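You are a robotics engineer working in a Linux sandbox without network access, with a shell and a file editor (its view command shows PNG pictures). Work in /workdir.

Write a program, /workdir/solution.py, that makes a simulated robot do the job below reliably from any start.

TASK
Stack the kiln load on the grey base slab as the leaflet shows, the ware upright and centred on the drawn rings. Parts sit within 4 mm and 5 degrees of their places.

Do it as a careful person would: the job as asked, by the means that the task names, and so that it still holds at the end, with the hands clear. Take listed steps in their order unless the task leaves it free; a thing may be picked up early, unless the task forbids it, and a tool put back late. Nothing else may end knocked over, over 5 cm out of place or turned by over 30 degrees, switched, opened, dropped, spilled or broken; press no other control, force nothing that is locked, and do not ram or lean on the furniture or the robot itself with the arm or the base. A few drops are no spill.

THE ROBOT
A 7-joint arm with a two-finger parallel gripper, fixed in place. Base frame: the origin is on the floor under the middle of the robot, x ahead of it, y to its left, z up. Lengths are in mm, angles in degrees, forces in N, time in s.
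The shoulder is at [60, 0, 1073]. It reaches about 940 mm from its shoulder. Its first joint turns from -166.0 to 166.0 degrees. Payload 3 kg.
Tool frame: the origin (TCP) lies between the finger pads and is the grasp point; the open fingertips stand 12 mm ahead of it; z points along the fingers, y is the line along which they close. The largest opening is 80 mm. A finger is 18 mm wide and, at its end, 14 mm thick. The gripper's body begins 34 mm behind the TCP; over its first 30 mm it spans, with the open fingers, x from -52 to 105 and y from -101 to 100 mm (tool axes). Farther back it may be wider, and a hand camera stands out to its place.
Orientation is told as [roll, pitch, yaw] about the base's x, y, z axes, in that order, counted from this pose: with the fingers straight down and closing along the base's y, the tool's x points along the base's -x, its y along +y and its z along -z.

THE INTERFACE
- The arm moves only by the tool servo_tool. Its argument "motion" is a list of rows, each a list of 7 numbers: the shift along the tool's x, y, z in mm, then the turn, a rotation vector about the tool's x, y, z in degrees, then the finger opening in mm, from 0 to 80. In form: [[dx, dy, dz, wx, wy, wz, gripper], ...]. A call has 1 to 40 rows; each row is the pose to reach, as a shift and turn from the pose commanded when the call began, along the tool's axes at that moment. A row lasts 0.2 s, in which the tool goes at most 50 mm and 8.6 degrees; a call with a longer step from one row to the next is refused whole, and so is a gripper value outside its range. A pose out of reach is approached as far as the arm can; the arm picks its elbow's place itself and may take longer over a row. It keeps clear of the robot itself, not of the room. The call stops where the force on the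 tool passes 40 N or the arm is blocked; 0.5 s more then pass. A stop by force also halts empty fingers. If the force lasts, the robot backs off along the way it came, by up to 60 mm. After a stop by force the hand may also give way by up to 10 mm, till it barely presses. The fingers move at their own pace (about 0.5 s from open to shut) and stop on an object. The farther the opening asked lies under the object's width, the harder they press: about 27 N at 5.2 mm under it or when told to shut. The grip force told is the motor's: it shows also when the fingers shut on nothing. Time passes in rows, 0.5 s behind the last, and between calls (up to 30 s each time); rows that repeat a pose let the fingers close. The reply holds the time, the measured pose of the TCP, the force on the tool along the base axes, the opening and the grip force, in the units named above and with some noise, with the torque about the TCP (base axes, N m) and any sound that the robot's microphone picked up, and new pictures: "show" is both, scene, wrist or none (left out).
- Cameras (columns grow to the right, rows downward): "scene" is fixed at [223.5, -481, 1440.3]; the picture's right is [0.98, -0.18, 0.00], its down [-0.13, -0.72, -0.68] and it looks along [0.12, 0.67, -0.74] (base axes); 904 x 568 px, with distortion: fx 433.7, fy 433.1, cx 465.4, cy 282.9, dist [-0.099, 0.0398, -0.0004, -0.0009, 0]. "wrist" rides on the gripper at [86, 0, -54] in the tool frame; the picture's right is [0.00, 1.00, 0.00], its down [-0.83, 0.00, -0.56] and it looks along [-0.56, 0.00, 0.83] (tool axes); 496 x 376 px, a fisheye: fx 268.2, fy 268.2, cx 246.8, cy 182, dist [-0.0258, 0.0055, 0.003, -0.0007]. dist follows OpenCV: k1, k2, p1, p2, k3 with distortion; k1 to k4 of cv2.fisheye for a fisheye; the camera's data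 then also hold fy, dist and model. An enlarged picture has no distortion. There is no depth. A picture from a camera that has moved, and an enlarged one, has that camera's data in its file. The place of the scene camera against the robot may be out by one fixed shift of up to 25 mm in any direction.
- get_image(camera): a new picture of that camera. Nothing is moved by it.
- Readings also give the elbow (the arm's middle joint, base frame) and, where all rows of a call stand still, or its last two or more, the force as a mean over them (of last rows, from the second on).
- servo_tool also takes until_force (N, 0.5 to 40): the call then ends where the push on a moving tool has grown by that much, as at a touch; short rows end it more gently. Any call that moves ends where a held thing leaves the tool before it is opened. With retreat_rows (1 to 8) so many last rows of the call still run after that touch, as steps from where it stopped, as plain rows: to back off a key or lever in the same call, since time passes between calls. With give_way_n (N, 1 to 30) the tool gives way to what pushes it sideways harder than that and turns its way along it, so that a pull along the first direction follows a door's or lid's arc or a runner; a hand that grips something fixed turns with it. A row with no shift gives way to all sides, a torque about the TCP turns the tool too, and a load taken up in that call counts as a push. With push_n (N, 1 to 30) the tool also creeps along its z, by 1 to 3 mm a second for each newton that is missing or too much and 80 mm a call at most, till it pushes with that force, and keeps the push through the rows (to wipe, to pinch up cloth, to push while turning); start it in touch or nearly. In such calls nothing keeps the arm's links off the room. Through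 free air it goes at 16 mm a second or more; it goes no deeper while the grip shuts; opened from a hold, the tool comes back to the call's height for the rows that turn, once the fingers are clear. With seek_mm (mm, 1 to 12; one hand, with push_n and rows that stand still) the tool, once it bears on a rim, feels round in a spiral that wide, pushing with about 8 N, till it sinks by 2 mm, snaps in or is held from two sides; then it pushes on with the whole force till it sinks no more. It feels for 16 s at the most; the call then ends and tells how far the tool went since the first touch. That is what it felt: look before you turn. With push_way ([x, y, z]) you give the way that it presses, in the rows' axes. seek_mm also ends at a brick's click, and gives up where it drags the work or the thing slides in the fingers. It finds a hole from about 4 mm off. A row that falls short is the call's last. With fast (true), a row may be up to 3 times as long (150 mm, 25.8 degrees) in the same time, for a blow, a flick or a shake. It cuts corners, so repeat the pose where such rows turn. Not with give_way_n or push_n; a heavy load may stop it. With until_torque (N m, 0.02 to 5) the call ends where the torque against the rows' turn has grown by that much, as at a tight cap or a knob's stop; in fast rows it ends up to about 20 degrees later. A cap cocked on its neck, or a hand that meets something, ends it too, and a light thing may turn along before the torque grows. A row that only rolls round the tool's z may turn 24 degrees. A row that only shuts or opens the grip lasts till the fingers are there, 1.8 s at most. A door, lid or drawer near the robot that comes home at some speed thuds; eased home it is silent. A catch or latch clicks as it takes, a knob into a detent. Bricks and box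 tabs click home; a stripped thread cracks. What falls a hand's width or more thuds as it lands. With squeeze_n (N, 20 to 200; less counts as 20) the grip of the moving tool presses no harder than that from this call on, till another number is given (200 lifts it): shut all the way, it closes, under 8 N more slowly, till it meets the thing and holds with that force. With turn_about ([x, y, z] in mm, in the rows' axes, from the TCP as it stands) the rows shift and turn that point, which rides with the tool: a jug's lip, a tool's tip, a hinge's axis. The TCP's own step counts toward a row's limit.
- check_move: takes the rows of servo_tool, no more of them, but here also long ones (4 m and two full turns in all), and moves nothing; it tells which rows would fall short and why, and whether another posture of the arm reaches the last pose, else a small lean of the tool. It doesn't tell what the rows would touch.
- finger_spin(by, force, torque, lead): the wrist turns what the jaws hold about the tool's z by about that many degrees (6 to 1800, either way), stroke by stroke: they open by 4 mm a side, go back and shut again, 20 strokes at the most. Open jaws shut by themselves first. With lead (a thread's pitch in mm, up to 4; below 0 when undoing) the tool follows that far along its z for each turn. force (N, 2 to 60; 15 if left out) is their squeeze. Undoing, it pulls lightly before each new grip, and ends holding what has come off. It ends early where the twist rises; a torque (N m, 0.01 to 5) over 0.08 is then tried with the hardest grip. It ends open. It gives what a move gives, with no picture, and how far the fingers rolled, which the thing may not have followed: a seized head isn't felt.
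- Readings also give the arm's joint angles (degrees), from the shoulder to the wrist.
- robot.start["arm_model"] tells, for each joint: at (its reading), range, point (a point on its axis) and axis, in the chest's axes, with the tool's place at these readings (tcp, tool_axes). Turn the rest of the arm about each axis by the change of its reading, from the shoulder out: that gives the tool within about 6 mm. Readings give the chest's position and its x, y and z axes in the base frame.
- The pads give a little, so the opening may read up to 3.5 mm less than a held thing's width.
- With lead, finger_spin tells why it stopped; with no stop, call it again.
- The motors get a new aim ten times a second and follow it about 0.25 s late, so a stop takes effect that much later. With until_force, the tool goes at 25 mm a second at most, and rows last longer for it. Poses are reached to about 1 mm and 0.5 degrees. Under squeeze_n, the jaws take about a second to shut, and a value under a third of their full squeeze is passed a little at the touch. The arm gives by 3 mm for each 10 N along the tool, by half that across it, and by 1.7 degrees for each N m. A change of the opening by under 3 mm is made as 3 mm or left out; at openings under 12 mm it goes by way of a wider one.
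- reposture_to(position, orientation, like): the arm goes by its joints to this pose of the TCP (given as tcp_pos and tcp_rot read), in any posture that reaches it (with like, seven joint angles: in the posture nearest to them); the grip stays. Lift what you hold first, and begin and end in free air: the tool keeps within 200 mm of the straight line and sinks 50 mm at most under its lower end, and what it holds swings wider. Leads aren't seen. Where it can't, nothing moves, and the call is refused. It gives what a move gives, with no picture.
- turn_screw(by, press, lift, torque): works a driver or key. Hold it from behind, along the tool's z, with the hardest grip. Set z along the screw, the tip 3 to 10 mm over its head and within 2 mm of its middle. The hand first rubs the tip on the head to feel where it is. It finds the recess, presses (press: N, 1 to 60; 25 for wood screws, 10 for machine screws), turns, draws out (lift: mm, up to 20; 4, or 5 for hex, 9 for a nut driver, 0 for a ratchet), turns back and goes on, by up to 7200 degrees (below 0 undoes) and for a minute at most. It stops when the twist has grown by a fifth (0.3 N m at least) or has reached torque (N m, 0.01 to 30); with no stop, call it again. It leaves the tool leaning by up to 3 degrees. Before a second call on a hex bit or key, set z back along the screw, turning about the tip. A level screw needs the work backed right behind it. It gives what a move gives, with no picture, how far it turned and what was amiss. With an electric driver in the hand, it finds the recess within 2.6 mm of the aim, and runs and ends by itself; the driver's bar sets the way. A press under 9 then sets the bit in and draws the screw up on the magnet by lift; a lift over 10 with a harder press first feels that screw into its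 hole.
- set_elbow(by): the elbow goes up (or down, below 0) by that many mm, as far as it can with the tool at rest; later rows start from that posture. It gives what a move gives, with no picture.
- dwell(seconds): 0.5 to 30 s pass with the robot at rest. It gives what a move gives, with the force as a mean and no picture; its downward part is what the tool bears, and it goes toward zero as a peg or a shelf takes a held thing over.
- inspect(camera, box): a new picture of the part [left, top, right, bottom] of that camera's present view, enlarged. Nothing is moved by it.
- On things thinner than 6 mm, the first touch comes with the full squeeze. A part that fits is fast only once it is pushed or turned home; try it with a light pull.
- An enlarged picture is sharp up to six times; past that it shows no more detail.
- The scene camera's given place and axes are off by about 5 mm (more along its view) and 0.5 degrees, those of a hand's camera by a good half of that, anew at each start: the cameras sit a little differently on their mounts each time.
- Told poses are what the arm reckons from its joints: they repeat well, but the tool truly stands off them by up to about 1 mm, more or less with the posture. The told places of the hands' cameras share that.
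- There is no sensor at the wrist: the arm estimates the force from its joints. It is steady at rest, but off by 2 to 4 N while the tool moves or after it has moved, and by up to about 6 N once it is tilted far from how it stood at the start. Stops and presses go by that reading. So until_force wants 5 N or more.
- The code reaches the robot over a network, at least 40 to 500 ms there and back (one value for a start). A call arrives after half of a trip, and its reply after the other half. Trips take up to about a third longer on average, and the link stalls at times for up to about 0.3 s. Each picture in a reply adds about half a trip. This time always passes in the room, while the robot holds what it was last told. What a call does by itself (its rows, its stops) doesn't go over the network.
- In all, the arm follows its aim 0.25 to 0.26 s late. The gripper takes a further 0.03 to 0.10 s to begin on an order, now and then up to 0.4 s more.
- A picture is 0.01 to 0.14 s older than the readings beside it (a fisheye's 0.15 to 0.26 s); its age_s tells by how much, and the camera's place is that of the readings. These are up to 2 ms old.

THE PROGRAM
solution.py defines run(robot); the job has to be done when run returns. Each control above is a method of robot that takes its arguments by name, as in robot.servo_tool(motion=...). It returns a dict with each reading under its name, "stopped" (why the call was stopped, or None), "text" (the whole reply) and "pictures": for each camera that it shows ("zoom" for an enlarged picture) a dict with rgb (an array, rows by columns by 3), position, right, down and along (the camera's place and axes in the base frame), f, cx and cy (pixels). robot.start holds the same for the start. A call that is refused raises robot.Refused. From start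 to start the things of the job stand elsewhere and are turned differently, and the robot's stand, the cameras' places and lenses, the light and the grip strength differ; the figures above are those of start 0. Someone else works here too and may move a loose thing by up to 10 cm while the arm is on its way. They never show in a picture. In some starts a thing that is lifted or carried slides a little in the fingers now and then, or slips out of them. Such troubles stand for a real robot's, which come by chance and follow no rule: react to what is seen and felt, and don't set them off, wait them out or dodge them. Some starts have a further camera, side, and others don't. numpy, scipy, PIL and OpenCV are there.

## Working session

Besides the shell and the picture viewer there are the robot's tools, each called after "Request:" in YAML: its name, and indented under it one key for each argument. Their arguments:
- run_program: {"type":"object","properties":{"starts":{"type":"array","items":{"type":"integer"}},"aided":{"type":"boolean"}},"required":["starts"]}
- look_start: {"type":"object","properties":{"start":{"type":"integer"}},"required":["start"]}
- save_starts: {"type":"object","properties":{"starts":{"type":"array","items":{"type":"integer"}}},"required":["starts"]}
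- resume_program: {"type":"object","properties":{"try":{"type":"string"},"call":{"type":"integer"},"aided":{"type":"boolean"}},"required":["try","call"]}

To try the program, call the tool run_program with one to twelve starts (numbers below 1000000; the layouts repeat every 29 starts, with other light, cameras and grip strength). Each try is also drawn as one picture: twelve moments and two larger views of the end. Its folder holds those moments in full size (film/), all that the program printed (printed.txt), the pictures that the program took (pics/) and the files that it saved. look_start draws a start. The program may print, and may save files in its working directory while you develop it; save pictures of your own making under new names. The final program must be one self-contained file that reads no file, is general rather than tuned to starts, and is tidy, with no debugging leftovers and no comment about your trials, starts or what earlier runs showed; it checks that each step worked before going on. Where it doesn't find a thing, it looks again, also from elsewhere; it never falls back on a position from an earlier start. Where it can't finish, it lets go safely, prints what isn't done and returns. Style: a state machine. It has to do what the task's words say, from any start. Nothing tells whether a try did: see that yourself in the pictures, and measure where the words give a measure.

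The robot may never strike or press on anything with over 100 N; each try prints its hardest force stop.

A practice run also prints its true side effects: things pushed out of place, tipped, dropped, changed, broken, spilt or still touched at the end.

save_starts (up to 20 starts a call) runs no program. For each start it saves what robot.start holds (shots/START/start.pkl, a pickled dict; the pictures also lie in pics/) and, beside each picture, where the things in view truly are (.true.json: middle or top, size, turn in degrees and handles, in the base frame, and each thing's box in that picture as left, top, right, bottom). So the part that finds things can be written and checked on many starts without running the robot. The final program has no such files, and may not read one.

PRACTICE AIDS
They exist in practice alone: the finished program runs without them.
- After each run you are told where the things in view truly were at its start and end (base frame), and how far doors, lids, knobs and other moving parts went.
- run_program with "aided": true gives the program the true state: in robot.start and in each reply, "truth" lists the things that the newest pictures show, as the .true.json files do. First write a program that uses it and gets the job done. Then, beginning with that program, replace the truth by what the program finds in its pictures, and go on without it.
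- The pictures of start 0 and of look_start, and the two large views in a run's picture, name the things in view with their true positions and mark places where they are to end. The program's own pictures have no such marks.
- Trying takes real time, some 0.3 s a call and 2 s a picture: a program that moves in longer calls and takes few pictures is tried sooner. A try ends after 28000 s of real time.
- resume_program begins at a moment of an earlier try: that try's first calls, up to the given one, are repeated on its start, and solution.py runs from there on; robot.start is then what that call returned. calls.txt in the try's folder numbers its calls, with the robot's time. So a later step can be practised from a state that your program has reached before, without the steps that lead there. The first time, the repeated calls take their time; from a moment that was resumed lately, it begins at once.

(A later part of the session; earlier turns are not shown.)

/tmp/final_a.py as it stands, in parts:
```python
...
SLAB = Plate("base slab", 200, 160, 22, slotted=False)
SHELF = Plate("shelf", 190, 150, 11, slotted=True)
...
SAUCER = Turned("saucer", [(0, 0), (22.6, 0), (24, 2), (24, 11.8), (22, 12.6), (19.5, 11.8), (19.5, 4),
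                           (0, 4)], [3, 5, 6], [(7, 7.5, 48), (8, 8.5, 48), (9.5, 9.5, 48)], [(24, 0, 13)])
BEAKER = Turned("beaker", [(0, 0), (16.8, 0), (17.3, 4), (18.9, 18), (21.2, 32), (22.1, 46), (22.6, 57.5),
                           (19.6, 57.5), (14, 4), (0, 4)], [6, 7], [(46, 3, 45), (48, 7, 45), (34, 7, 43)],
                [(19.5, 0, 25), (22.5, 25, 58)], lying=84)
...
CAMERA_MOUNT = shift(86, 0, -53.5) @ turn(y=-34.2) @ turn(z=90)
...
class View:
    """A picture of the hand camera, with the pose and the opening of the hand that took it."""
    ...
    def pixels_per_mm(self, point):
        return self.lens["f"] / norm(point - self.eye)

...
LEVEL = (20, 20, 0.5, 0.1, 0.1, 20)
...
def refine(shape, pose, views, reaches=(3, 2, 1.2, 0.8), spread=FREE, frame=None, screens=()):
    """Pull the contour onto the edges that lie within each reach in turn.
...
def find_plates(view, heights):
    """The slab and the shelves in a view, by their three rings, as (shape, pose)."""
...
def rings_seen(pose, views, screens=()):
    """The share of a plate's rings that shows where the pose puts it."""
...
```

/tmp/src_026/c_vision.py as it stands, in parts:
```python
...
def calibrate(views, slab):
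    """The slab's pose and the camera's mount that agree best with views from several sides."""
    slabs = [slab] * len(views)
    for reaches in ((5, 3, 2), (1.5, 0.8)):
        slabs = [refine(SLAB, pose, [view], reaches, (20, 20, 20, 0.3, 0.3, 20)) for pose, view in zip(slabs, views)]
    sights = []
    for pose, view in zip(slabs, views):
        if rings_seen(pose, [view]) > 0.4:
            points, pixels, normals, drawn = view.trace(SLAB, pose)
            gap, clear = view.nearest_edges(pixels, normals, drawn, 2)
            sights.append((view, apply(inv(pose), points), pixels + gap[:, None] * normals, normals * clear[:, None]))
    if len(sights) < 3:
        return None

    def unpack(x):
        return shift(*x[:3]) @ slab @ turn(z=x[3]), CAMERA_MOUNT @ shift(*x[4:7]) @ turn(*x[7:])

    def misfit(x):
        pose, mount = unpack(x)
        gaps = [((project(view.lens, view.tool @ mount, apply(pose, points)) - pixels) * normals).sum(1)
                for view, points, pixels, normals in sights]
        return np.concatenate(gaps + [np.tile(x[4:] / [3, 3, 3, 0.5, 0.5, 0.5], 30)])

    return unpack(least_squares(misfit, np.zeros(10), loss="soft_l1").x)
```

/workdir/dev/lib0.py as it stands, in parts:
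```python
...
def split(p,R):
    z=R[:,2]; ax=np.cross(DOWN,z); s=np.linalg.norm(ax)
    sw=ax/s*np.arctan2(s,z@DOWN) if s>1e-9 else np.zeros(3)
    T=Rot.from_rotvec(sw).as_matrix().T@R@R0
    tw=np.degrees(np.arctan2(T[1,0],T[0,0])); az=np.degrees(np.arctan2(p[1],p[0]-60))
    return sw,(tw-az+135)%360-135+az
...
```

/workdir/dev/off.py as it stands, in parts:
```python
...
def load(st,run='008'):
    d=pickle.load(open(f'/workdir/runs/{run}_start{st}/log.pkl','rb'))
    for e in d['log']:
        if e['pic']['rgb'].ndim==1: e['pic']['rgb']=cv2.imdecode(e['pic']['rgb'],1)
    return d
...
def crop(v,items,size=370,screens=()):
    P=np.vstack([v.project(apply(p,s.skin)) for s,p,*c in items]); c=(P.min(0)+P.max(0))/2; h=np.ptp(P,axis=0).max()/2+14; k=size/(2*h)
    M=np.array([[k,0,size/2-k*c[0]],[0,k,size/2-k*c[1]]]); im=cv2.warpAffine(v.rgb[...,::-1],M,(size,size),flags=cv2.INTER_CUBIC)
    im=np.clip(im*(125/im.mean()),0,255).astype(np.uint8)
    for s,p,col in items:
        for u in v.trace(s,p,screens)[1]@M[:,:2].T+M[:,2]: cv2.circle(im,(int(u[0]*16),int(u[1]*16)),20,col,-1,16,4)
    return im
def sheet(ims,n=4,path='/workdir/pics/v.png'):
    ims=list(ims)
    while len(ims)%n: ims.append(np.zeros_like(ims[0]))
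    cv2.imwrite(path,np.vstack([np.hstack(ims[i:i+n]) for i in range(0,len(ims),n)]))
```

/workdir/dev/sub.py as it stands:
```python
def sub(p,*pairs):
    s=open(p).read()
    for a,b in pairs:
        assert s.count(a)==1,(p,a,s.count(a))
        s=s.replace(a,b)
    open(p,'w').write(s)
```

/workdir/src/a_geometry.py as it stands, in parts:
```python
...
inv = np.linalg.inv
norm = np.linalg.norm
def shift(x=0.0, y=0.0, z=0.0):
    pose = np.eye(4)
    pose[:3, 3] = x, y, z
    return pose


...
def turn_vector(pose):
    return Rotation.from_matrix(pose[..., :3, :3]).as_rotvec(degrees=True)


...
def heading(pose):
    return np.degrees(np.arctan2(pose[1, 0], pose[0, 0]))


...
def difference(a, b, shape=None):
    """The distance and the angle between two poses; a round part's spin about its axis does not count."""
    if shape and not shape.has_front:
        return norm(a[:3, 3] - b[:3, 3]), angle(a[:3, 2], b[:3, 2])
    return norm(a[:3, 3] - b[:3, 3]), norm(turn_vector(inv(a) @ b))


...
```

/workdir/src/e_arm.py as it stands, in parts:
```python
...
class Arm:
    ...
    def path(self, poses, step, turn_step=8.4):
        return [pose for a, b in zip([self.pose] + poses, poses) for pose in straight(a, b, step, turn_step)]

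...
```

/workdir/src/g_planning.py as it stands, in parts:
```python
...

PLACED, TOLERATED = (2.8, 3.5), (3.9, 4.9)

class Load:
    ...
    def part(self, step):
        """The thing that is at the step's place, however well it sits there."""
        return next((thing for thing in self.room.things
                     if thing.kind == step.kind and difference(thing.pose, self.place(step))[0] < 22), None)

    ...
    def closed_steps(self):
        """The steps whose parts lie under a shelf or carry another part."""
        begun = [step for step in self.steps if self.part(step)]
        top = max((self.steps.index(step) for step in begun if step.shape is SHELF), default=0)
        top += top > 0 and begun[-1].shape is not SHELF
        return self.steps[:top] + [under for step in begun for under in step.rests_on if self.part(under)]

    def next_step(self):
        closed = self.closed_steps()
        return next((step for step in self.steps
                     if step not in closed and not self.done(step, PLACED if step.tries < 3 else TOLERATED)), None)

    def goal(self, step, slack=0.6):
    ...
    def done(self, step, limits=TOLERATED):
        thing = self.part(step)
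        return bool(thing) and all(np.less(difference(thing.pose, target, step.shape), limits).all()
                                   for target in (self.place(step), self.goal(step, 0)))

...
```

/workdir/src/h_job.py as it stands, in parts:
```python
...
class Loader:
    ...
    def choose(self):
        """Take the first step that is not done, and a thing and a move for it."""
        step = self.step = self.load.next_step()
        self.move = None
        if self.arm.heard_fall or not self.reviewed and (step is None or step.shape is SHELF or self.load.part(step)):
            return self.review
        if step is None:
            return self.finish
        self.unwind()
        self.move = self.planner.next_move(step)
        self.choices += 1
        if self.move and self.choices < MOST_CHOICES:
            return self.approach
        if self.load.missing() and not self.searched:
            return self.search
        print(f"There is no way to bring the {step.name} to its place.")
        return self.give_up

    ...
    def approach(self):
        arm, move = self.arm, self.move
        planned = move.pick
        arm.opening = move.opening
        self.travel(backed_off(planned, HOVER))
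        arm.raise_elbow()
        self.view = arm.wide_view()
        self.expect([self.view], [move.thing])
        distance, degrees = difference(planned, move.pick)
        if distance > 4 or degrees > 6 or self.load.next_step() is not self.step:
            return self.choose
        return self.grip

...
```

View /workdir/runs/029_start122/film.png

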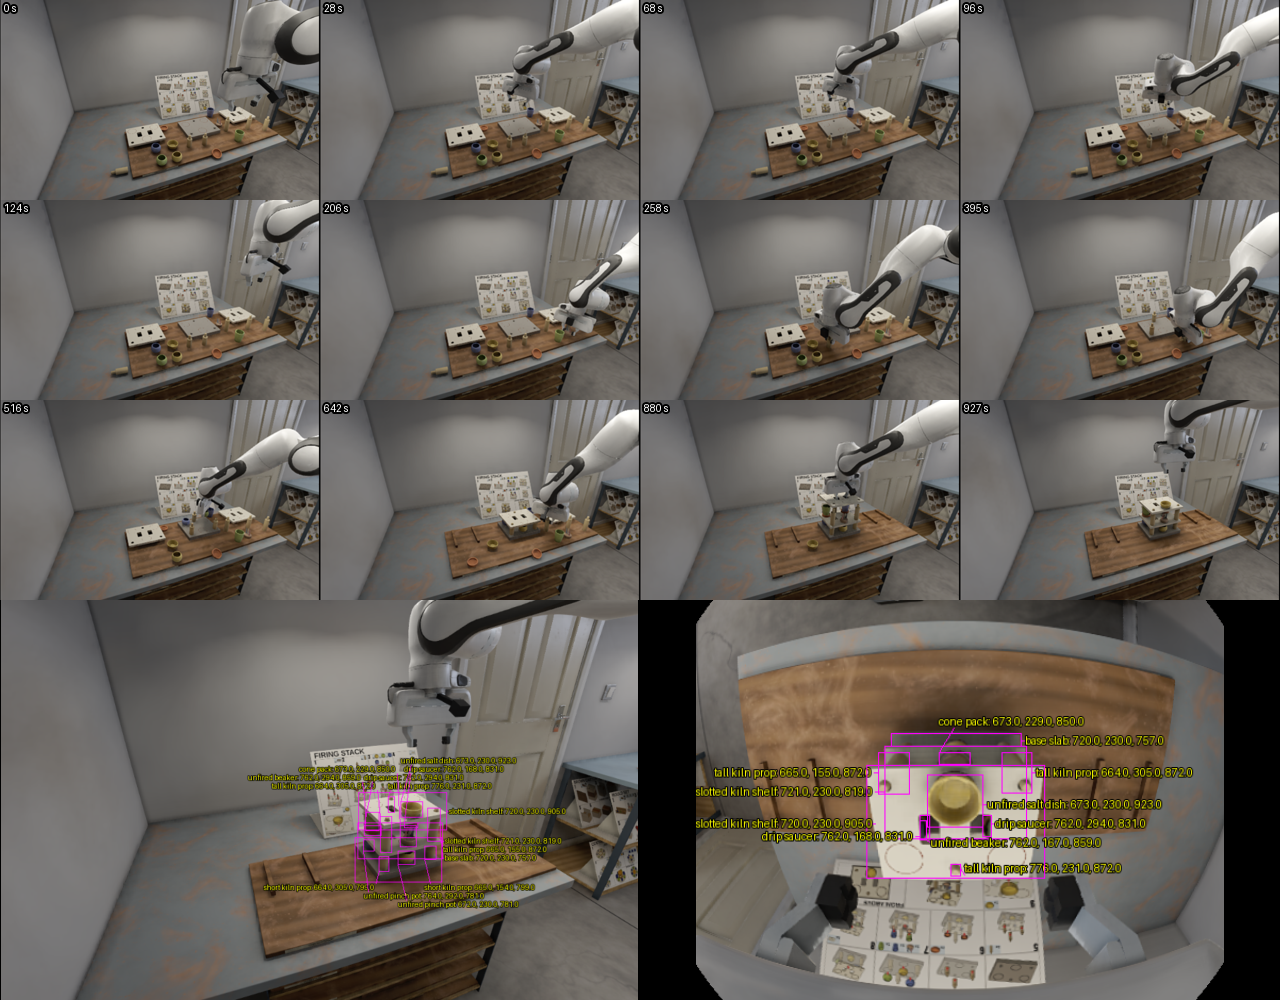

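```bash
cd /workdir && cat runs/029_start122/pics/006_zoom.json && python3 - <<'E'
import cv2,numpy as np
ims=[cv2.resize(cv2.imread(f'runs/029_start122/pics/{n:03d}_zoom.png'),(400,400)) for n in (3,6,8,11,14,16)]
print([cv2.imread(f'runs/029_start122/pics/{n:03d}_zoom.png').shape for n in (3,6,8,11,14,16)])
cv2.imwrite('pics/m122.png',np.vstack([np.hstack(ims[:3]),np.hstack(ims[3:])]))
E
cat dev/off.py | head -60
```

```text
{"position": [677.4, 322.2, 1001.0], "right": [0.8701, 0.4928, -0.0066], "down": [0.4518, -0.7924, 0.4099], "along": [0.1968, -0.3597, -0.9121], "f": 423.5, "cx": 243.8, "cy": 246.6, "age_s": 0.228}[(496, 496, 3), (496, 496, 3), (496, 496, 3), (496, 496, 3), (496, 496, 3), (496, 496, 3)]
import glob,pickle,json,time,sys,os
for f in sorted(glob.glob('/workdir/src/*.py')): exec(compile(open(f).read(),f,'exec'))
np.set_printoptions(suppress=True,linewidth=170)
def load(st,run='008'):
    d=pickle.load(open(f'/workdir/runs/{run}_start{st}/log.pkl','rb'))
    for e in d['log']:
        if e['pic']['rgb'].ndim==1: e['pic']['rgb']=cv2.imdecode(e['pic']['rgb'],1)
    return d
def grey_of(d):
    if 'grey' not in d:
        pts=apply(d['slab'],grid(np.arange(-90,91,15),np.arange(-70,71,14),[0]))
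        vs=[View(e['pic'],e['tool'],e['gap'],d['mount'],0) for e in d['log'] if e['tag']=='cal']
        d['grey']=np.median(np.vstack([sample(v.colours,v.project(pts[v.sees(pts)])) for v in vs]),0)[1:]
    return d['grey']
def mk(e,d):
    v=View(e['pic'],e['tool'],e['gap'],d['mount'],grey_of(d)); v.rgb=e['pic']['rgb']; v.tag=e['tag']; return v
def truth(st): return json.load(open(f'/workdir/shots/{st%29}/pics/000_scene.true.json'))['things']
S8=[29,30,31,33,35,41,43,45,48,51,24,55]
def overlay(v,items,gain=None):
    im=v.rgb[:,:,::-1].astype(float); im=np.clip(im*(gain if gain is not None else 120/im.mean()),0,255).astype(np.uint8).copy()
    for shape,pose,*col in items:
        for u in v.trace(shape,pose)[1]: cv2.circle(im,(int(u[0]*16),int(u[1]*16)),10,col[0] if col else (0,0,255),-1,16,4)
    return im
SHN={s.name:s for s in (SHORT_PROP,TALL_PROP,POT,SAUCER,BEAKER,CONE_PACK,BOWL,SHELF)}
_logs={}
def entry(run,k):
    if run not in _logs: _logs[run]=pickle.load(open(f'/workdir/runs/{run}/log.pkl','rb'))
    e=_logs[run][k]; pic=dict(e['pic']); pic['rgb']=cv2.imdecode(pic['rgb'],1)
    room=Room(e['slab'],[Thing(SHN[n],c,p) for n,c,p in e['things']],True) if e['slab'] is not None else None
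    v=View(pic,e['tool'],e['gap'],e['mount'],e['grey']); v.rgb=pic['rgb']; v.tag=e['tag']
    return e,v,room
def crop(v,items,size=370,screens=()):
    P=np.vstack([v.project(apply(p,s.skin)) for s,p,*c in items]); c=(P.min(0)+P.max(0))/2; h=np.ptp(P,axis=0).max()/2+14; k=size/(2*h)
    M=np.array([[k,0,size/2-k*c[0]],[0,k,size/2-k*c[1]]]); im=cv2.warpAffine(v.rgb[...,::-1],M,(size,size),flags=cv2.INTER_CUBIC)
    im=np.clip(im*(125/im.mean()),0,255).astype(np.uint8)
    for s,p,col in items:
        for u in v.trace(s,p,screens)[1]@M[:,:2].T+M[:,2]: cv2.circle(im,(int(u[0]*16),int(u[1]*16)),20,col,-1,16,4)
    return im
def sheet(ims,n=4,path='/workdir/pics/v.png'):
    ims=list(ims)
    while len(ims)%n: ims.append(np.zeros_like(ims[0]))
    cv2.imwrite(path,np.vstack([np.hstack(ims[i:i+n]) for i in range(0,len(ims),n)]))
```

View /workdir/pics/m122.png

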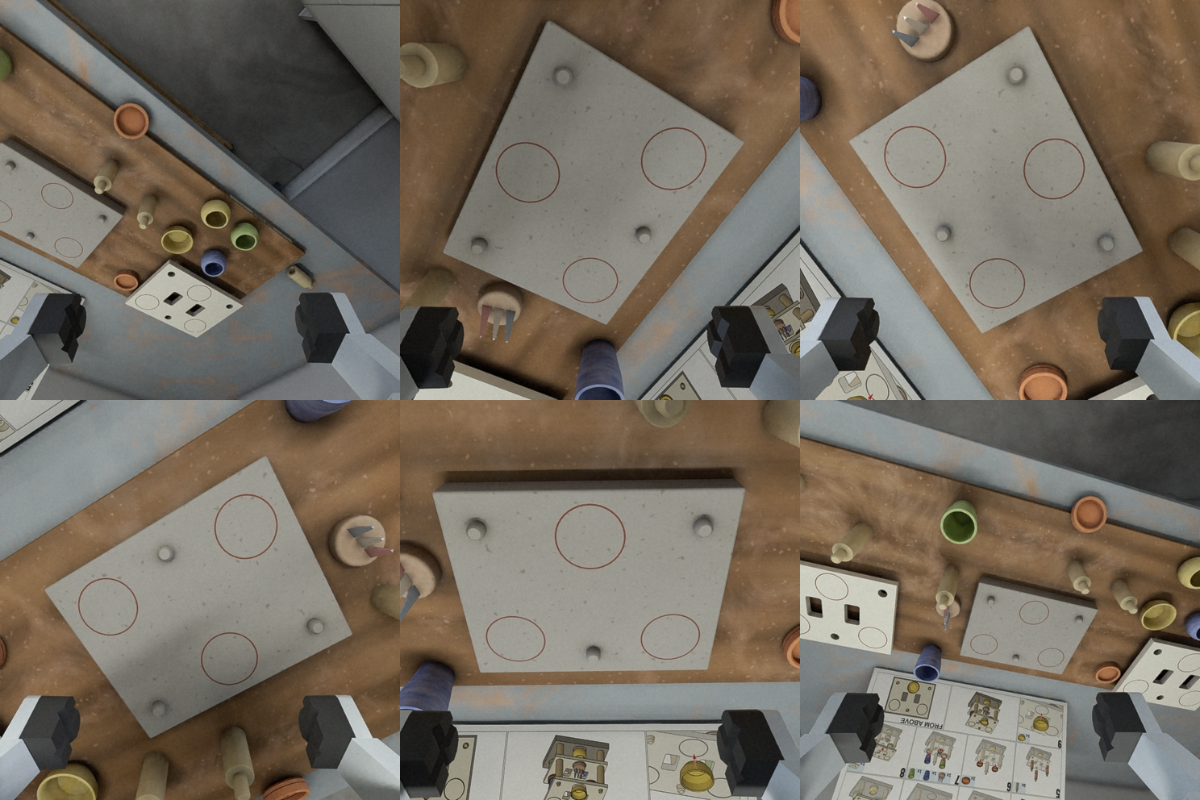

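```bash
cd /workdir && cat > dev/cal122.py <<'E'
exec(open('/workdir/dev/off.py').read())
def pic_view(run,n,kind='zoom'):
    j=json.load(open(f'/workdir/runs/{run}/pics/{n:03d}_{kind}.json'))
    j['rgb']=cv2.imread(f'/workdir/runs/{run}/pics/{n:03d}_{kind}.png')[...,::-1].copy()
    cam=np.eye(4); cam[:3,:3]=Rotation.from_matrix(np.c_[j['right'],j['down'],j['along']]).as_matrix(); cam[:3,3]=j['position']
    return j,cam
def told_mount(run):
    j,cam=pic_view(run,0,'wrist')
    return cam
def views_of(run,ns,mount_told):
    out=[]
    for n in ns:
        j,cam=pic_view(run,n)
        v=View(j,cam@inv(mount_told),80,CAMERA_MOUNT,np.zeros(2)); v.rgb=j['rgb']; out.append(v)
    return out
if __name__=='__main__':
    run='029_start122'
    print(open(f'/workdir/runs/{run}/pics/000_wrist.json').read())
    print(open(f'/workdir/runs/{run}/pics/003_zoom.json').read())
    print(open(f'/workdir/runs/{run}/pics/016_zoom.json').read())
    print(CAMERA_MOUNT.round(3))
E
python3 dev/cal122.py; sed -n 50,100p runs/029_start122/calls.txt | tr '\n' ';'
```

```text
{"position": [311.2, 278.9, 1113.7], "right": [0.0012, 1.0, -0.0003], "down": [0.8271, -0.0008, 0.562], "along": [0.562, -0.001, -0.8271], "f": 268.2, "cx": 246.8, "cy": 182.0, "fy": 268.2, "dist": [-0.0258, 0.0055, 0.003, -0.0007], "model": "fisheye", "age_s": 0.234}
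{"position": [347.0, 238.8, 1145.8], "right": [-0.6427, 0.7661, 0.0001], "down": [0.6338, 0.5316, 0.5618], "along": [0.4303, 0.3611, -0.8273], "f": 363.9, "cx": 248.4, "cy": 248.9, "age_s": 0.243}
{"position": [421.8, 95.5, 1145.1], "right": [-0.2564, 0.9665, -0.0038], "down": [0.7978, 0.2139, 0.5637], "along": [0.5457, 0.1414, -0.826], "f": 362.2, "cx": 245.1, "cy": 248.9, "age_s": 0.241}
[[  0.     -0.827  -0.562  86.   ]
 [  1.      0.      0.      0.   ]
 [  0.     -0.562   0.827 -53.5  ]
 [  0.      0.      0.      1.   ]]
50 97.2 s inspect;51 102.2 s servo_tool;52 102.2 s inspect;53 104.4 s servo_tool;54 104.5 s inspect;55 109.3 s servo_tool;56 109.4 s inspect;57 113.7 s servo_tool;58 113.8 s inspect;59 117.2 s servo_tool;60 117.2 s inspect;61 122.2 s servo_tool;62 122.2 s inspect;63 124.3 s servo_tool;64 124.4 s inspect;65 129.2 s servo_tool;66 129.2 s inspect;67 133.6 s servo_tool;68 133.7 s inspect;69 137.0 s servo_tool;70 137.1 s inspect;71 142.0 s servo_tool;72 142.1 s inspect;73 145.9 s servo_tool;74 145.9 s inspect;75 148.1 s servo_tool;76 148.2 s inspect;77 150.3 s servo_tool;78 150.3 s inspect;79 152.5 s servo_tool;80 152.6 s inspect;81 154.7 s servo_tool;82 154.8 s inspect;83 184.9 s check_move;84 190.0 s servo_tool;85 191.3 s set_elbow;86 191.3 s get_image;87 192.9 s servo_tool;88 195.2 s servo_tool;89 195.3 s get_image;90 196.5 s servo_tool;91 197.5 s servo_tool;92 199.3 s servo_tool;93 200.2 s servo_tool;94 201.6 s servo_tool;95 204.3 s servo_tool;96 205.7 s servo_tool;97 205.8 s get_image;98 207.5 s servo_tool;99 208.4 s servo_tool;100 209.4 s servo_tool;
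```

```bash
cd /workdir && cat > dev/cal122b.py <<'E'
exec(open('/workdir/dev/cal122.py').read().split("if __name__")[0])
run='029_start122'
for first,rest in ((3,(6,8,11,14)),(16,(19,21,24,27)),(29,(32,34,37,40))):
    v=views_of(run,[first],CAMERA_MOUNT)[0]
    pl=find_plates(v,np.arange(700,831,10))
    print(first,[(s.name,p[:3,3].round(1),round(heading(p),1)) for s,p in pl])
    slab=[p for s,p in pl if s is SLAB][0]
    vs=views_of(run,rest,CAMERA_MOUNT)
    slabs=[slab]*4
    for reaches in ((5,3,2),(1.5,0.8)):
        slabs=[refine(SLAB,p,[v],reaches,(20,20,20,.3,.3,20)) for p,v in zip(slabs,vs)]
    print([(p[:3,3].round(1),round(heading(p),1),round(rings_seen(p,[v]),2)) for p,v in zip(slabs,vs)])
    print('  own find',[[(s.name,p[:3,3].round(1),round(heading(p),1),round(rings_seen(p,[v]),2)) for s,p in find_plates(v,slab[2,3]+np.arange(-30,31,10))] for v in vs])
E
python3 dev/cal122b.py
```

```text
3 [('shelf', array([761.8, 543.2, 768. ]), np.float64(-90.2)), ('base slab', array([729.3, 228.6, 763.7]), np.float64(-90.4))]
[(array([727. , 230.1, 770.6]), np.float64(-92.6), np.float64(0.15)), (array([728.2, 231.1, 757.8]), np.float64(-90.1), np.float64(1.0)), (array([731.9, 226.5, 776.2]), np.float64(-90.5), np.float64(0.17)), (array([729.1, 223.5, 761. ]), np.float64(-90.0), np.float64(1.0))]
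  own find [[('base slab', array([720.9, 219.5, 759.6]), np.float64(-90.0), np.float64(1.0))], [('base slab', array([728.2, 231.1, 757.8]), np.float64(-90.1), np.float64(1.0))], [('base slab', array([717.6, 235.1, 758.3]), np.float64(-90.2), np.float64(1.0))], [('base slab', array([729. , 223.5, 761.3]), np.float64(-89.9), np.float64(1.0))]]
16 [('base slab', array([730.2, 224.2, 760.9]), np.float64(-90.1)), ('shelf', array([758.9, -90.6, 767.4]), np.float64(-90.2))]
[(array([728.5, 227.9, 770.3]), np.float64(-90.9), np.float64(0.13)), (array([727.9, 231.1, 757.8]), np.float64(-90.1), np.float64(1.0)), (array([732.6, 223. , 766.8]), np.float64(-90.0), np.float64(0.15)), (array([728.4, 223.7, 760.9]), np.float64(-90.0), np.float64(1.0))]
  own find [[('base slab', array([720.7, 218.8, 759.4]), np.float64(-90.1), np.float64(1.0))], [('base slab', array([727.9, 231.1, 757.9]), np.float64(-90.1), np.float64(1.0))], [('base slab', array([717.7, 235.2, 758.5]), np.float64(-90.2), np.float64(1.0))], [('base slab', array([728.3, 223.7, 761.1]), np.float64(-89.9), np.float64(1.0))]]
29 [('base slab', array([730.2, 226.2, 763.2]), np.float64(-90.1)), ('shelf', array([759.3, -88.3, 767.9]), np.float64(-90.4))]
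[(array([729.4, 228.4, 770.4]), np.float64(-89.9), np.float64(0.16)), (array([727.9, 230.9, 757.3]), np.float64(-90.1), np.float64(1.0)), (array([732.3, 224.6, 770.8]), np.float64(-90.2), np.float64(0.17)), (array([728.9, 223.2, 760.8]), np.float64(-90.0), np.float64(1.0))]
  own find [[('base slab', array([720.4, 219.1, 758.7]), np.float64(-90.0), np.float64(1.0))], [('base slab', array([727.9, 230.9, 757.4]), np.float64(-90.1), np.float64(1.0))], [('base slab', array([717.7, 235.3, 758.3]), np.float64(-90.1), np.float64(1.0))], [('base slab', array([728.8, 223.2, 761. ]), np.float64(-90.0), np.float64(1.0))]]
```

```bash
cd /workdir && python3 - <<'E'
exec(open('dev/sub.py').read())
sub('src/c_vision.py',('''    slabs = [slab] * len(views)
    for reaches in ((5, 3, 2), (1.5, 0.8)):
        slabs = [refine(SLAB, pose, [view], reaches, (20, 20, 20, 0.3, 0.3, 20)) for pose, view in zip(slabs, views)]
    sights = []
    for pose, view in zip(slabs, views):
        if rings_seen''','''    sights = []
    for view in views:
        plates = find_plates(view, slab[2, 3] + np.arange(-20, 21, 10))
        pose = next((pose for _, pose in plates if max(difference(pose, slab)) < 45), slab)
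        for reaches in ((5, 3, 2), (1.5, 0.8)):
            pose = refine(SLAB, pose, [view], reaches, (20, 20, 20, 0.3, 0.3, 20))
        if rings_seen'''))
E
cat > dev/calall.py <<'E'
exec(open('/workdir/dev/cal122.py').read().split("if __name__")[0])
import re
for run in sorted(os.path.basename(p) for p in glob.glob('/workdir/runs/029_start*')):
    ns=sorted(int(os.path.basename(p)[:3]) for p in glob.glob(f'/workdir/runs/{run}/pics/*_zoom.json'))[:12]
    for k,n in enumerate(ns):
        pl=[p for s,p in find_plates(views_of(run,[n],CAMERA_MOUNT)[0],np.arange(700,831,10)) if s is SLAB]
        if pl: break
    t=time.process_time(); r=calibrate(views_of(run,ns[k+1:k+5],CAMERA_MOUNT),pl[0]); t=time.process_time()-t
    if r is None: print(run,'FAIL'); continue
    m=inv(CAMERA_MOUNT)@r[1]
    print(run,k,r[0][:3,3].round(1),round(heading(r[0]),2),'mount',m[:3,3].round(1),turn_vector(m).round(2),round(t,1),'s')
E
python3 dev/calall.py
```

```text
029_start103 0 [312.2 564.2 763.9] -45.13 mount [-2.4  2.   3.9] [-0.07 -0.09  0.06] 3.1 s
029_start104 0 [670.6 281.5 765.8] -89.85 mount [0.3 3.  1. ] [-0.23 -0.   -0.01] 3.4 s
029_start109 0 [417.5 601.6 763.1] -44.88 mount [0.8 1.5 1.1] [-0.49  0.09  0.01] 3.3 s
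029_start113 1 [719.9 228.6 763.8] -90.01 mount [ 2.9 -1.3 -1.8] [ 0.13  0.1  -0.  ] 2.7 s
029_start115 0 [720.2 231.4 762.4] -90.05 mount [ 2.2  1.6 -3.1] [-0.08  0.11 -0.07] 3.0 s
029_start116 0 [570.  179.6 761.8] -89.81 mount [-0.5 -1.6 -4. ] [0.19 0.05 0.06] 3.2 s
029_start117 1 [770.8 180.9 763.7] -89.88 mount [-0.2 -0.4 -1. ] [-0.01 -0.16 -0.03] 3.4 s
029_start119 0 [618.8 281.  765.2] -89.63 mount [-0.9  0.1  2.4] [ 0.05 -0.15  0.04] 2.5 s
029_start122 0 [721.2 228.  763.7] -90.04 mount [ 3.3 -3.3 -6.9] [0.36 0.23 0.03] 2.6 s
029_start126 0 [718.5 230.1 761.4] -89.91 mount [-2.8 -1.7  2.4] [0.15 0.03 0.08] 3.7 s
```

View /workdir/runs/029_start117/film.png

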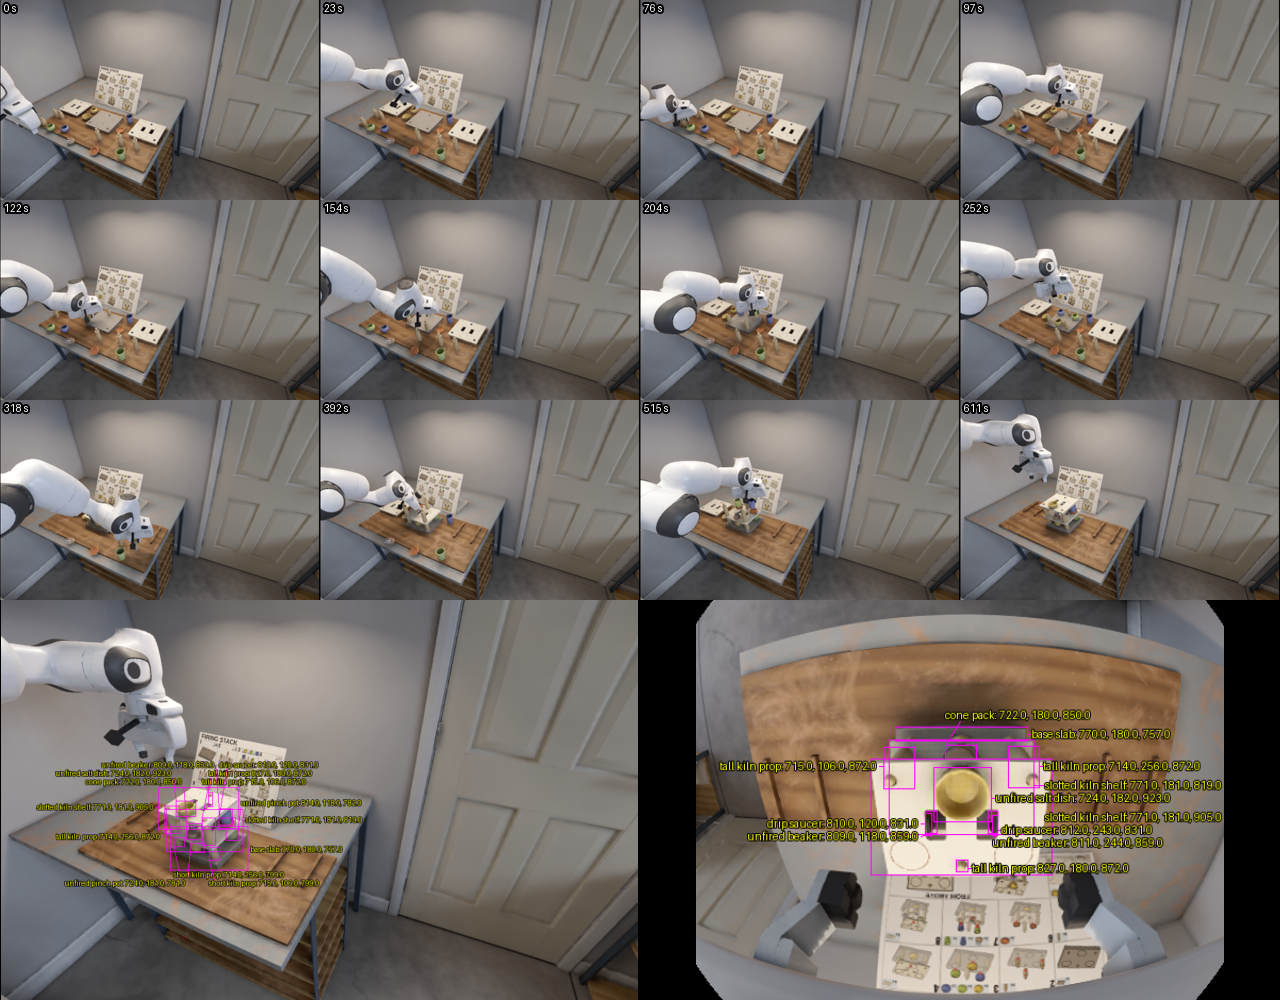

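```bash
cd /workdir && cat > dev/s117.py <<'E'
exec(open('/workdir/dev/cal122.py').read().split("if __name__")[0])
run='029_start117'
ns=sorted(int(os.path.basename(p)[:3]) for p in glob.glob(f'/workdir/runs/{run}/pics/*_zoom.json'))[:12]
pl=[p for s,p in find_plates(views_of(run,[ns[1]],CAMERA_MOUNT)[0],np.arange(700,831,10)) if s is SLAB]
slab,mount=calibrate(views_of(run,ns[2:6],CAMERA_MOUNT),pl[0])
calls={int(l.split()[0]):float(l.split()[1]) for l in open(f'/workdir/runs/{run}/calls.txt') if l[0].isdigit()}
place=slab@shift(63,42,61); print(place[:3,3].round(1))
ims=[]
for p in sorted(glob.glob(f'/workdir/runs/{run}/pics/*.json')):
    n,kind=os.path.basename(p)[:-5].split('_'); n=int(n)
    if kind=='scene' or n<200: continue
    j,cam=pic_view(run,n,kind); tool=cam@inv(CAMERA_MOUNT)
    if norm(tool[:2,3]-place[:2,3])<75 or kind=='zoom':
        v=View(j,tool,56,mount,np.zeros(2)); v.rgb=j['rgb']
        if tool[2,3]>1100 and kind!='zoom': continue
        pose=refine(SAUCER,place,[v],(3,2,1.2,.8),LEVEL)
        print(n,kind,calls.get(n),tool[:3,3].round(1),'fit off',(pose[:3,3]-place[:3,3]).round(1))
        im=crop(v,[(SAUCER,place,(0,255,0))],300); cv2.putText(im,str(n),(5,20),0,.7,(0,255,255),2); ims.append(im)
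sheet(ims[:16])
E
python3 dev/s117.py
```

```text
[812.9 118.  824.7]
210 wrist 346.7 [826.4 181.4 912.6] fit off [ 0.5 -0.1  0.1]
217 wrist 357.4 [826.8 181.  965. ] fit off [ 0.  -0.1 -0. ]
305 wrist 470.1 [814.  116.  863.3] fit off [ 0.1 -0.1 -0. ]
309 wrist 478.6 [813.9 115.1 866.7] fit off [ 0.   0.  -0.1]
316 wrist 489.6 [813.8 115.2 919. ] fit off [-1.9  2.  -0.2]
318 zoom 493.9 [ 745.8  206.9 1019.3] fit off [-2.   3.1 -0.1]
320 zoom 496.1 [ 746.3  155.8 1018.9] fit off [-1.8  2.3 -0. ]
324 wrist 502.8 [809.2 118.2 914.7] fit off [-1.9  0.9 -0.2]
377 wrist 581.0 [811.7 117.9 898.4] fit off [-1.4  1.3 -0. ]
383 wrist 591.5 [810.7 118.2 951. ] fit off [-1.6  1.3 -0. ]
385 zoom 593.9 [ 746.3  205.2 1019.8] fit off [0.4 0.2 0. ]
387 zoom 596.5 [ 746.2  156.1 1019.4] fit off [-0.4  1.   0. ]
401 wrist None [769.5 113.1 942.7] fit off [0.7 0.1 0. ]
407 wrist None [768.8 113.6 983.2] fit off [ 1.9 -1.2  0. ]
436 zoom None [ 745.4  205.6 1105.2] fit off [-0.2 -1.3 -0. ]
438 zoom None [ 745.7  155.4 1106.1] fit off [-1.2  0.3 -0. ]
```

View /workdir/pics/v.png

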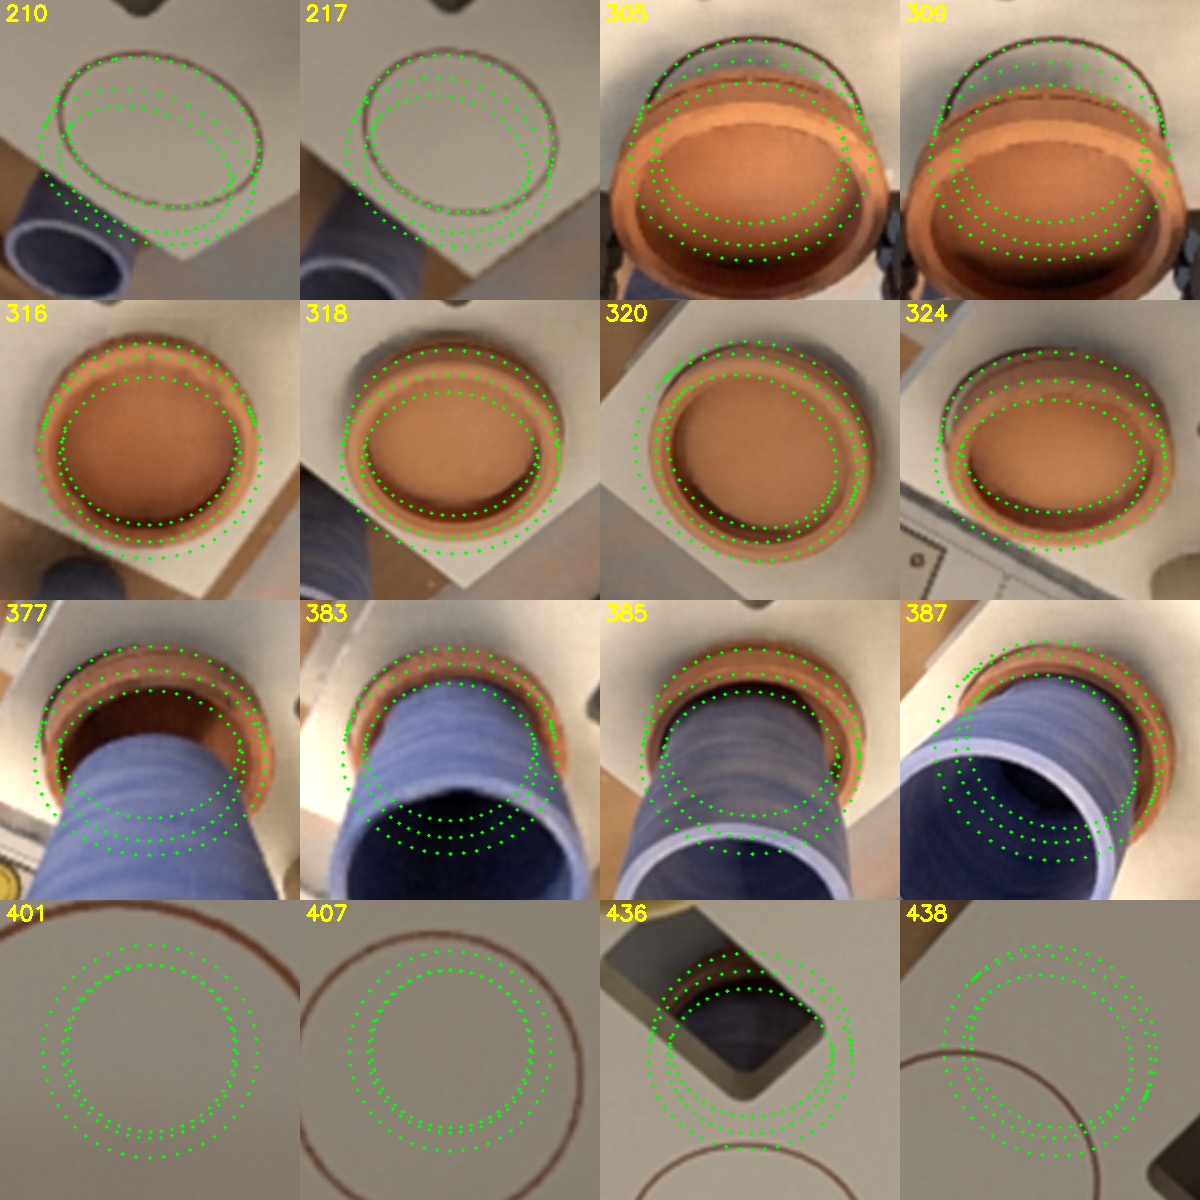

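```bash
cd /workdir && python3 - <<'E'
exec(open('dev/sub.py').read())
sub('src/g_planning.py',('''PLACED, TOLERATED = (2.8, 3.5), (3.9, 4.9)''','''EXACT, PLACED, TOLERATED = (1.2, 2), (2.8, 3.5), (3.9, 4.9)'''),
('''    def next_step(self):
        closed = self.closed_steps()
        return next((step for step in self.steps
                     if step not in closed and not self.done(step, PLACED if step.tries < 3 else TOLERATED)), None)
''','''    def next_step(self, in_hand=None):
        """The first step that is not done. The step in hand is only left if its part proves to sit exactly."""
        closed = self.closed_steps()
        for step in self.steps:
            limits = EXACT if step is in_hand else PLACED if step.tries < 3 else TOLERATED
            if step not in closed and not self.done(step, limits):
                return step
        return None
'''))
sub('src/h_job.py',('''self.load.next_step() is not self.step''','''self.load.next_step(self.step) is not self.step'''),
('''        if self.arm.heard_fall or not self.reviewed and (step is None or step.shape is SHELF or self.load.part(step)):
            return self.review
''','''        last_chance = step is None or step.shape in (SHELF, BEAKER)
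        if self.arm.heard_fall or not self.reviewed and (last_chance or self.load.part(step)):
            return self.review
'''))
E
cat > dev/s126.py <<'E'
exec(open('/workdir/dev/cal122.py').read().split("if __name__")[0])
run='029_start126'
ns=sorted(int(os.path.basename(p)[:3]) for p in glob.glob(f'/workdir/runs/{run}/pics/*_zoom.json'))[:12]
pl=[p for s,p in find_plates(views_of(run,[ns[0]],CAMERA_MOUNT)[0],np.arange(700,831,10)) if s is SLAB]
slab,mount=calibrate(views_of(run,ns[1:5],CAMERA_MOUNT),pl[0])
for p in sorted(glob.glob(f'/workdir/runs/{run}/pics/*.json')):
    n,kind=os.path.basename(p)[:-5].split('_'); n=int(n)
    if kind=='scene': continue
    j,cam=pic_view(run,n,kind); tool=cam@inv(CAMERA_MOUNT)
    v=View(j,tool,80,mount,np.zeros(2))
    for h in (0,61,147):
        pose=refine(SLAB,slab@shift(z=h),[v],(3,2,1.2,.8),LEVEL)
        if rings_seen(pose,[v])>0.55 and v.pixels_per_mm(pose[:3,3])>1.1: print(n,kind[0],h,(pose[:2,3]-slab[:2,3]).round(1),round(heading(pose)-heading(slab),1),end=' | ')
E
python3 dev/s126.py
```

```text
6 z 0 [0.3 0.2] 0.0 | 8 z 0 [-0.2  0.3] -0.0 | 11 z 0 [0. 0.] -0.1 | 14 z 0 [-0.1 -0.7] 0.0 | 47 w 0 [-0.1  0.1] -0.1 | 52 w 0 [-0.1  0.2] -0.1 | 62 w 0 [-0.1  0.1] -0.1 | 76 w 0 [-0.3  0.1] -0.2 | 85 w 0 [-0.4 -0.4] -0.1 | 100 w 0 [ 0.3 -0.7] -0.2 | 107 w 0 [ 0.8 -0.6] -0.2 | 110 w 0 [ 0.1 -0.5] -0.1 | 122 w 0 [ 0.1 -0.3] 0.0 | 131 w 0 [ 0.4 -0.3] 0.0 | 145 w 0 [-0.3  0.1] -0.1 | 153 w 0 [ 0.1 -0. ] -0.1 | 169 w 0 [0.4 0.2] 0.2 | 175 w 0 [ 0.2 -0.4] -0.2 | 178 z 0 [-0.1  0.6] 0.0 | 200 w 61 [0.5 1.4] 0.1 | 213 w 61 [0.3 1.3] 0.1 | 219 w 61 [0.6 1.1] 0.1 | 232 w 61 [0.7 1.1] 0.1 | 239 w 61 [0.7 1.2] 0.1 | 242 w 61 [1.5 1.2] 0.2 | 252 w 61 [1.3 1.3] 0.0 | 258 w 61 [1.1 1.8] 0.1 | 283 w 61 [0.8 0.7] 0.3 | 291 w 61 [1.  1.4] 0.2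 | 303 w 61 [0.4 2. ] 0.2 | 310 w 61 [0.6 1.1] 0.3 | 364 w 61 [-0.2  1.3] 0.7 | 375 w 61 [0.5 1.5] 0.1 | 382 w 61 [0.7 1.5] 0.4 | 384 z 61 [0.6 1.8] 0.4 | 387 z 61 [0.9 1.5] 0.2 | 413 w 147 [-1.2  0.4] 0.5 | 425 w 147 [-1.4  0.3] 0.5 | 433 w 147 [-1.5  0.9] 0.5 | 436 z 147 [-1.9  1. ] 0.7 | 438 z 147 [-1.7  1.1] 0.6 | 
```

View /workdir/runs/029_start126/film.png

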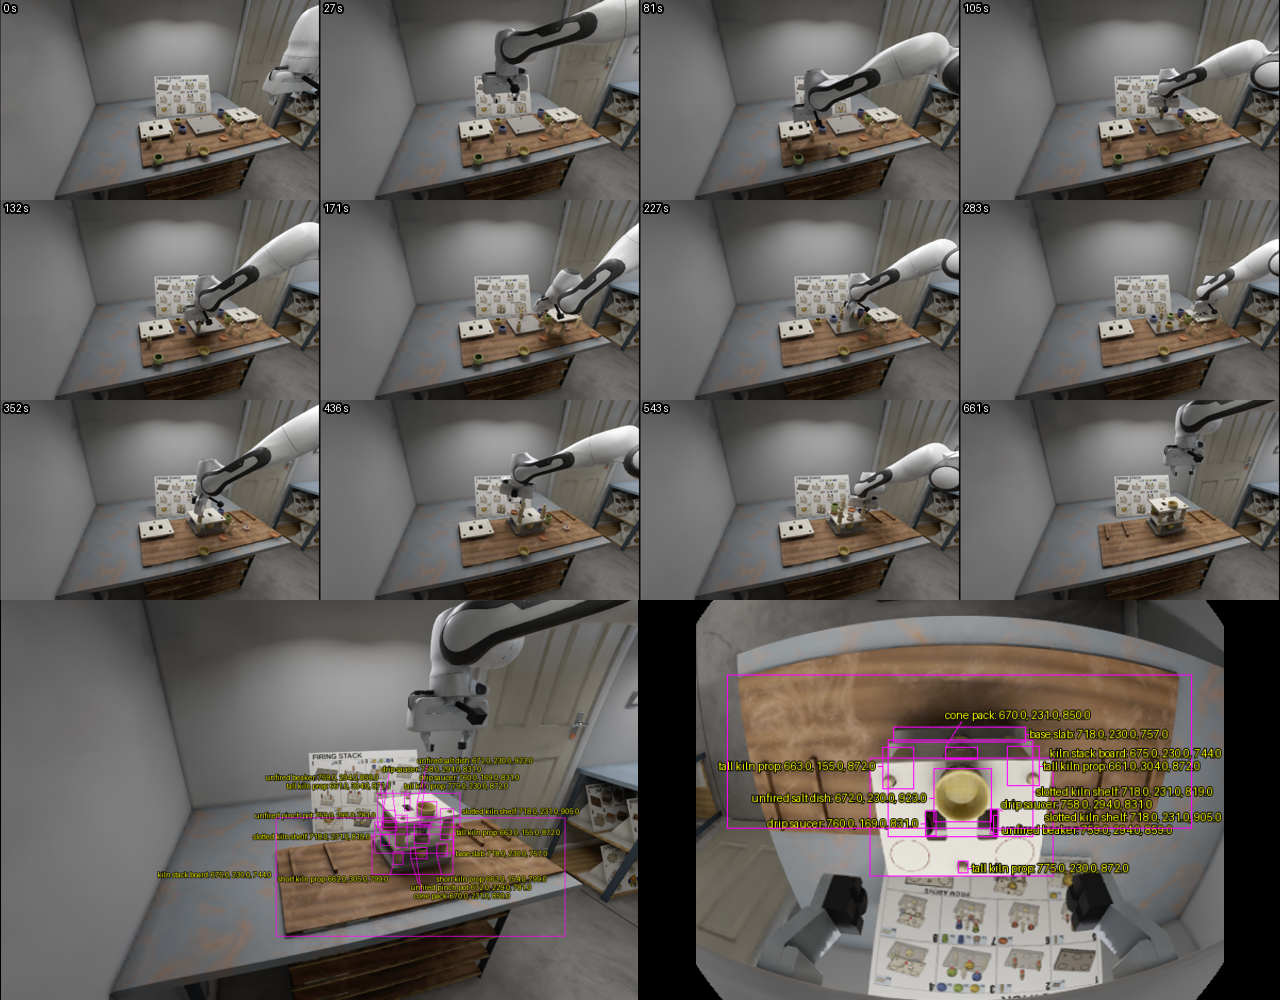

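```bash
cd /workdir && ls runs/029_start126/pics | grep png | awk -F_ '$1>=380 && $1<=415' | tr '\n' ' '; sed -n 340,375p runs/029_start126/calls.txt | tr '\n' ';'; python3 - <<'E'
import cv2,glob,os,json,numpy as np
ps=[p for p in sorted(glob.glob('runs/029_start126/pics/*_wrist.png')) if 388<=int(os.path.basename(p)[:3])<=414]
ims=[]
for p in ps:
    im=cv2.imread(p); cv2.putText(im,os.path.basename(p)[:3],(60,30),0,.8,(0,255,255),2); ims.append(im); print(p,json.load(open(p[:-3]+'json'))['position'])
while len(ims)%3: ims.append(ims[0]*0)
cv2.imwrite('pics/v.png',np.vstack([np.hstack(ims[i:i+3]) for i in range(0,len(ims),3)]))
E
```

```text
382_wrist.png 384_zoom.png 387_zoom.png 390_wrist.png 393_wrist.png 402_wrist.png 407_wrist.png 413_wrist.png 340 564.4 s servo_tool;341 564.6 s get_image;342 568.5 s servo_tool;343 568.7 s inspect;344 572.3 s servo_tool;345 572.5 s inspect;346 573.6 s check_move;347 581.7 s servo_tool;348 581.9 s get_image;349 583.5 s servo_tool;350 585.9 s servo_tool;351 586.1 s get_image;352 587.5 s servo_tool;353 588.6 s servo_tool;354 589.7 s servo_tool;355 591.6 s servo_tool;356 592.7 s servo_tool;357 594.2 s servo_tool;358 598.3 s servo_tool;359 599.4 s servo_tool;360 599.6 s get_image;361 602.2 s servo_tool;362 603.5 s servo_tool;363 604.6 s servo_tool;364 604.8 s get_image;365 607.2 s servo_tool;366 610.3 s servo_tool;367 611.4 s servo_tool;368 612.5 s servo_tool;369 615.0 s servo_tool;370 615.2 s get_image;371 615.9 s check_move;372 619.6 s servo_tool;373 619.8 s get_image;374 621.4 s servo_tool;375 623.8 s servo_tool;runs/029_start126/pics/390_wrist.png [804.9, 476.2, 921.6]
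runs/029_start126/pics/393_wrist.png [805.8, 476.8, 850.9]
runs/029_start126/pics/402_wrist.png [776.4, 162.3, 1022.9]
runs/029_start126/pics/407_wrist.png [769.9, 162.6, 1022.5]
runs/029_start126/pics/413_wrist.png [770.2, 162.7, 1063.3]
```

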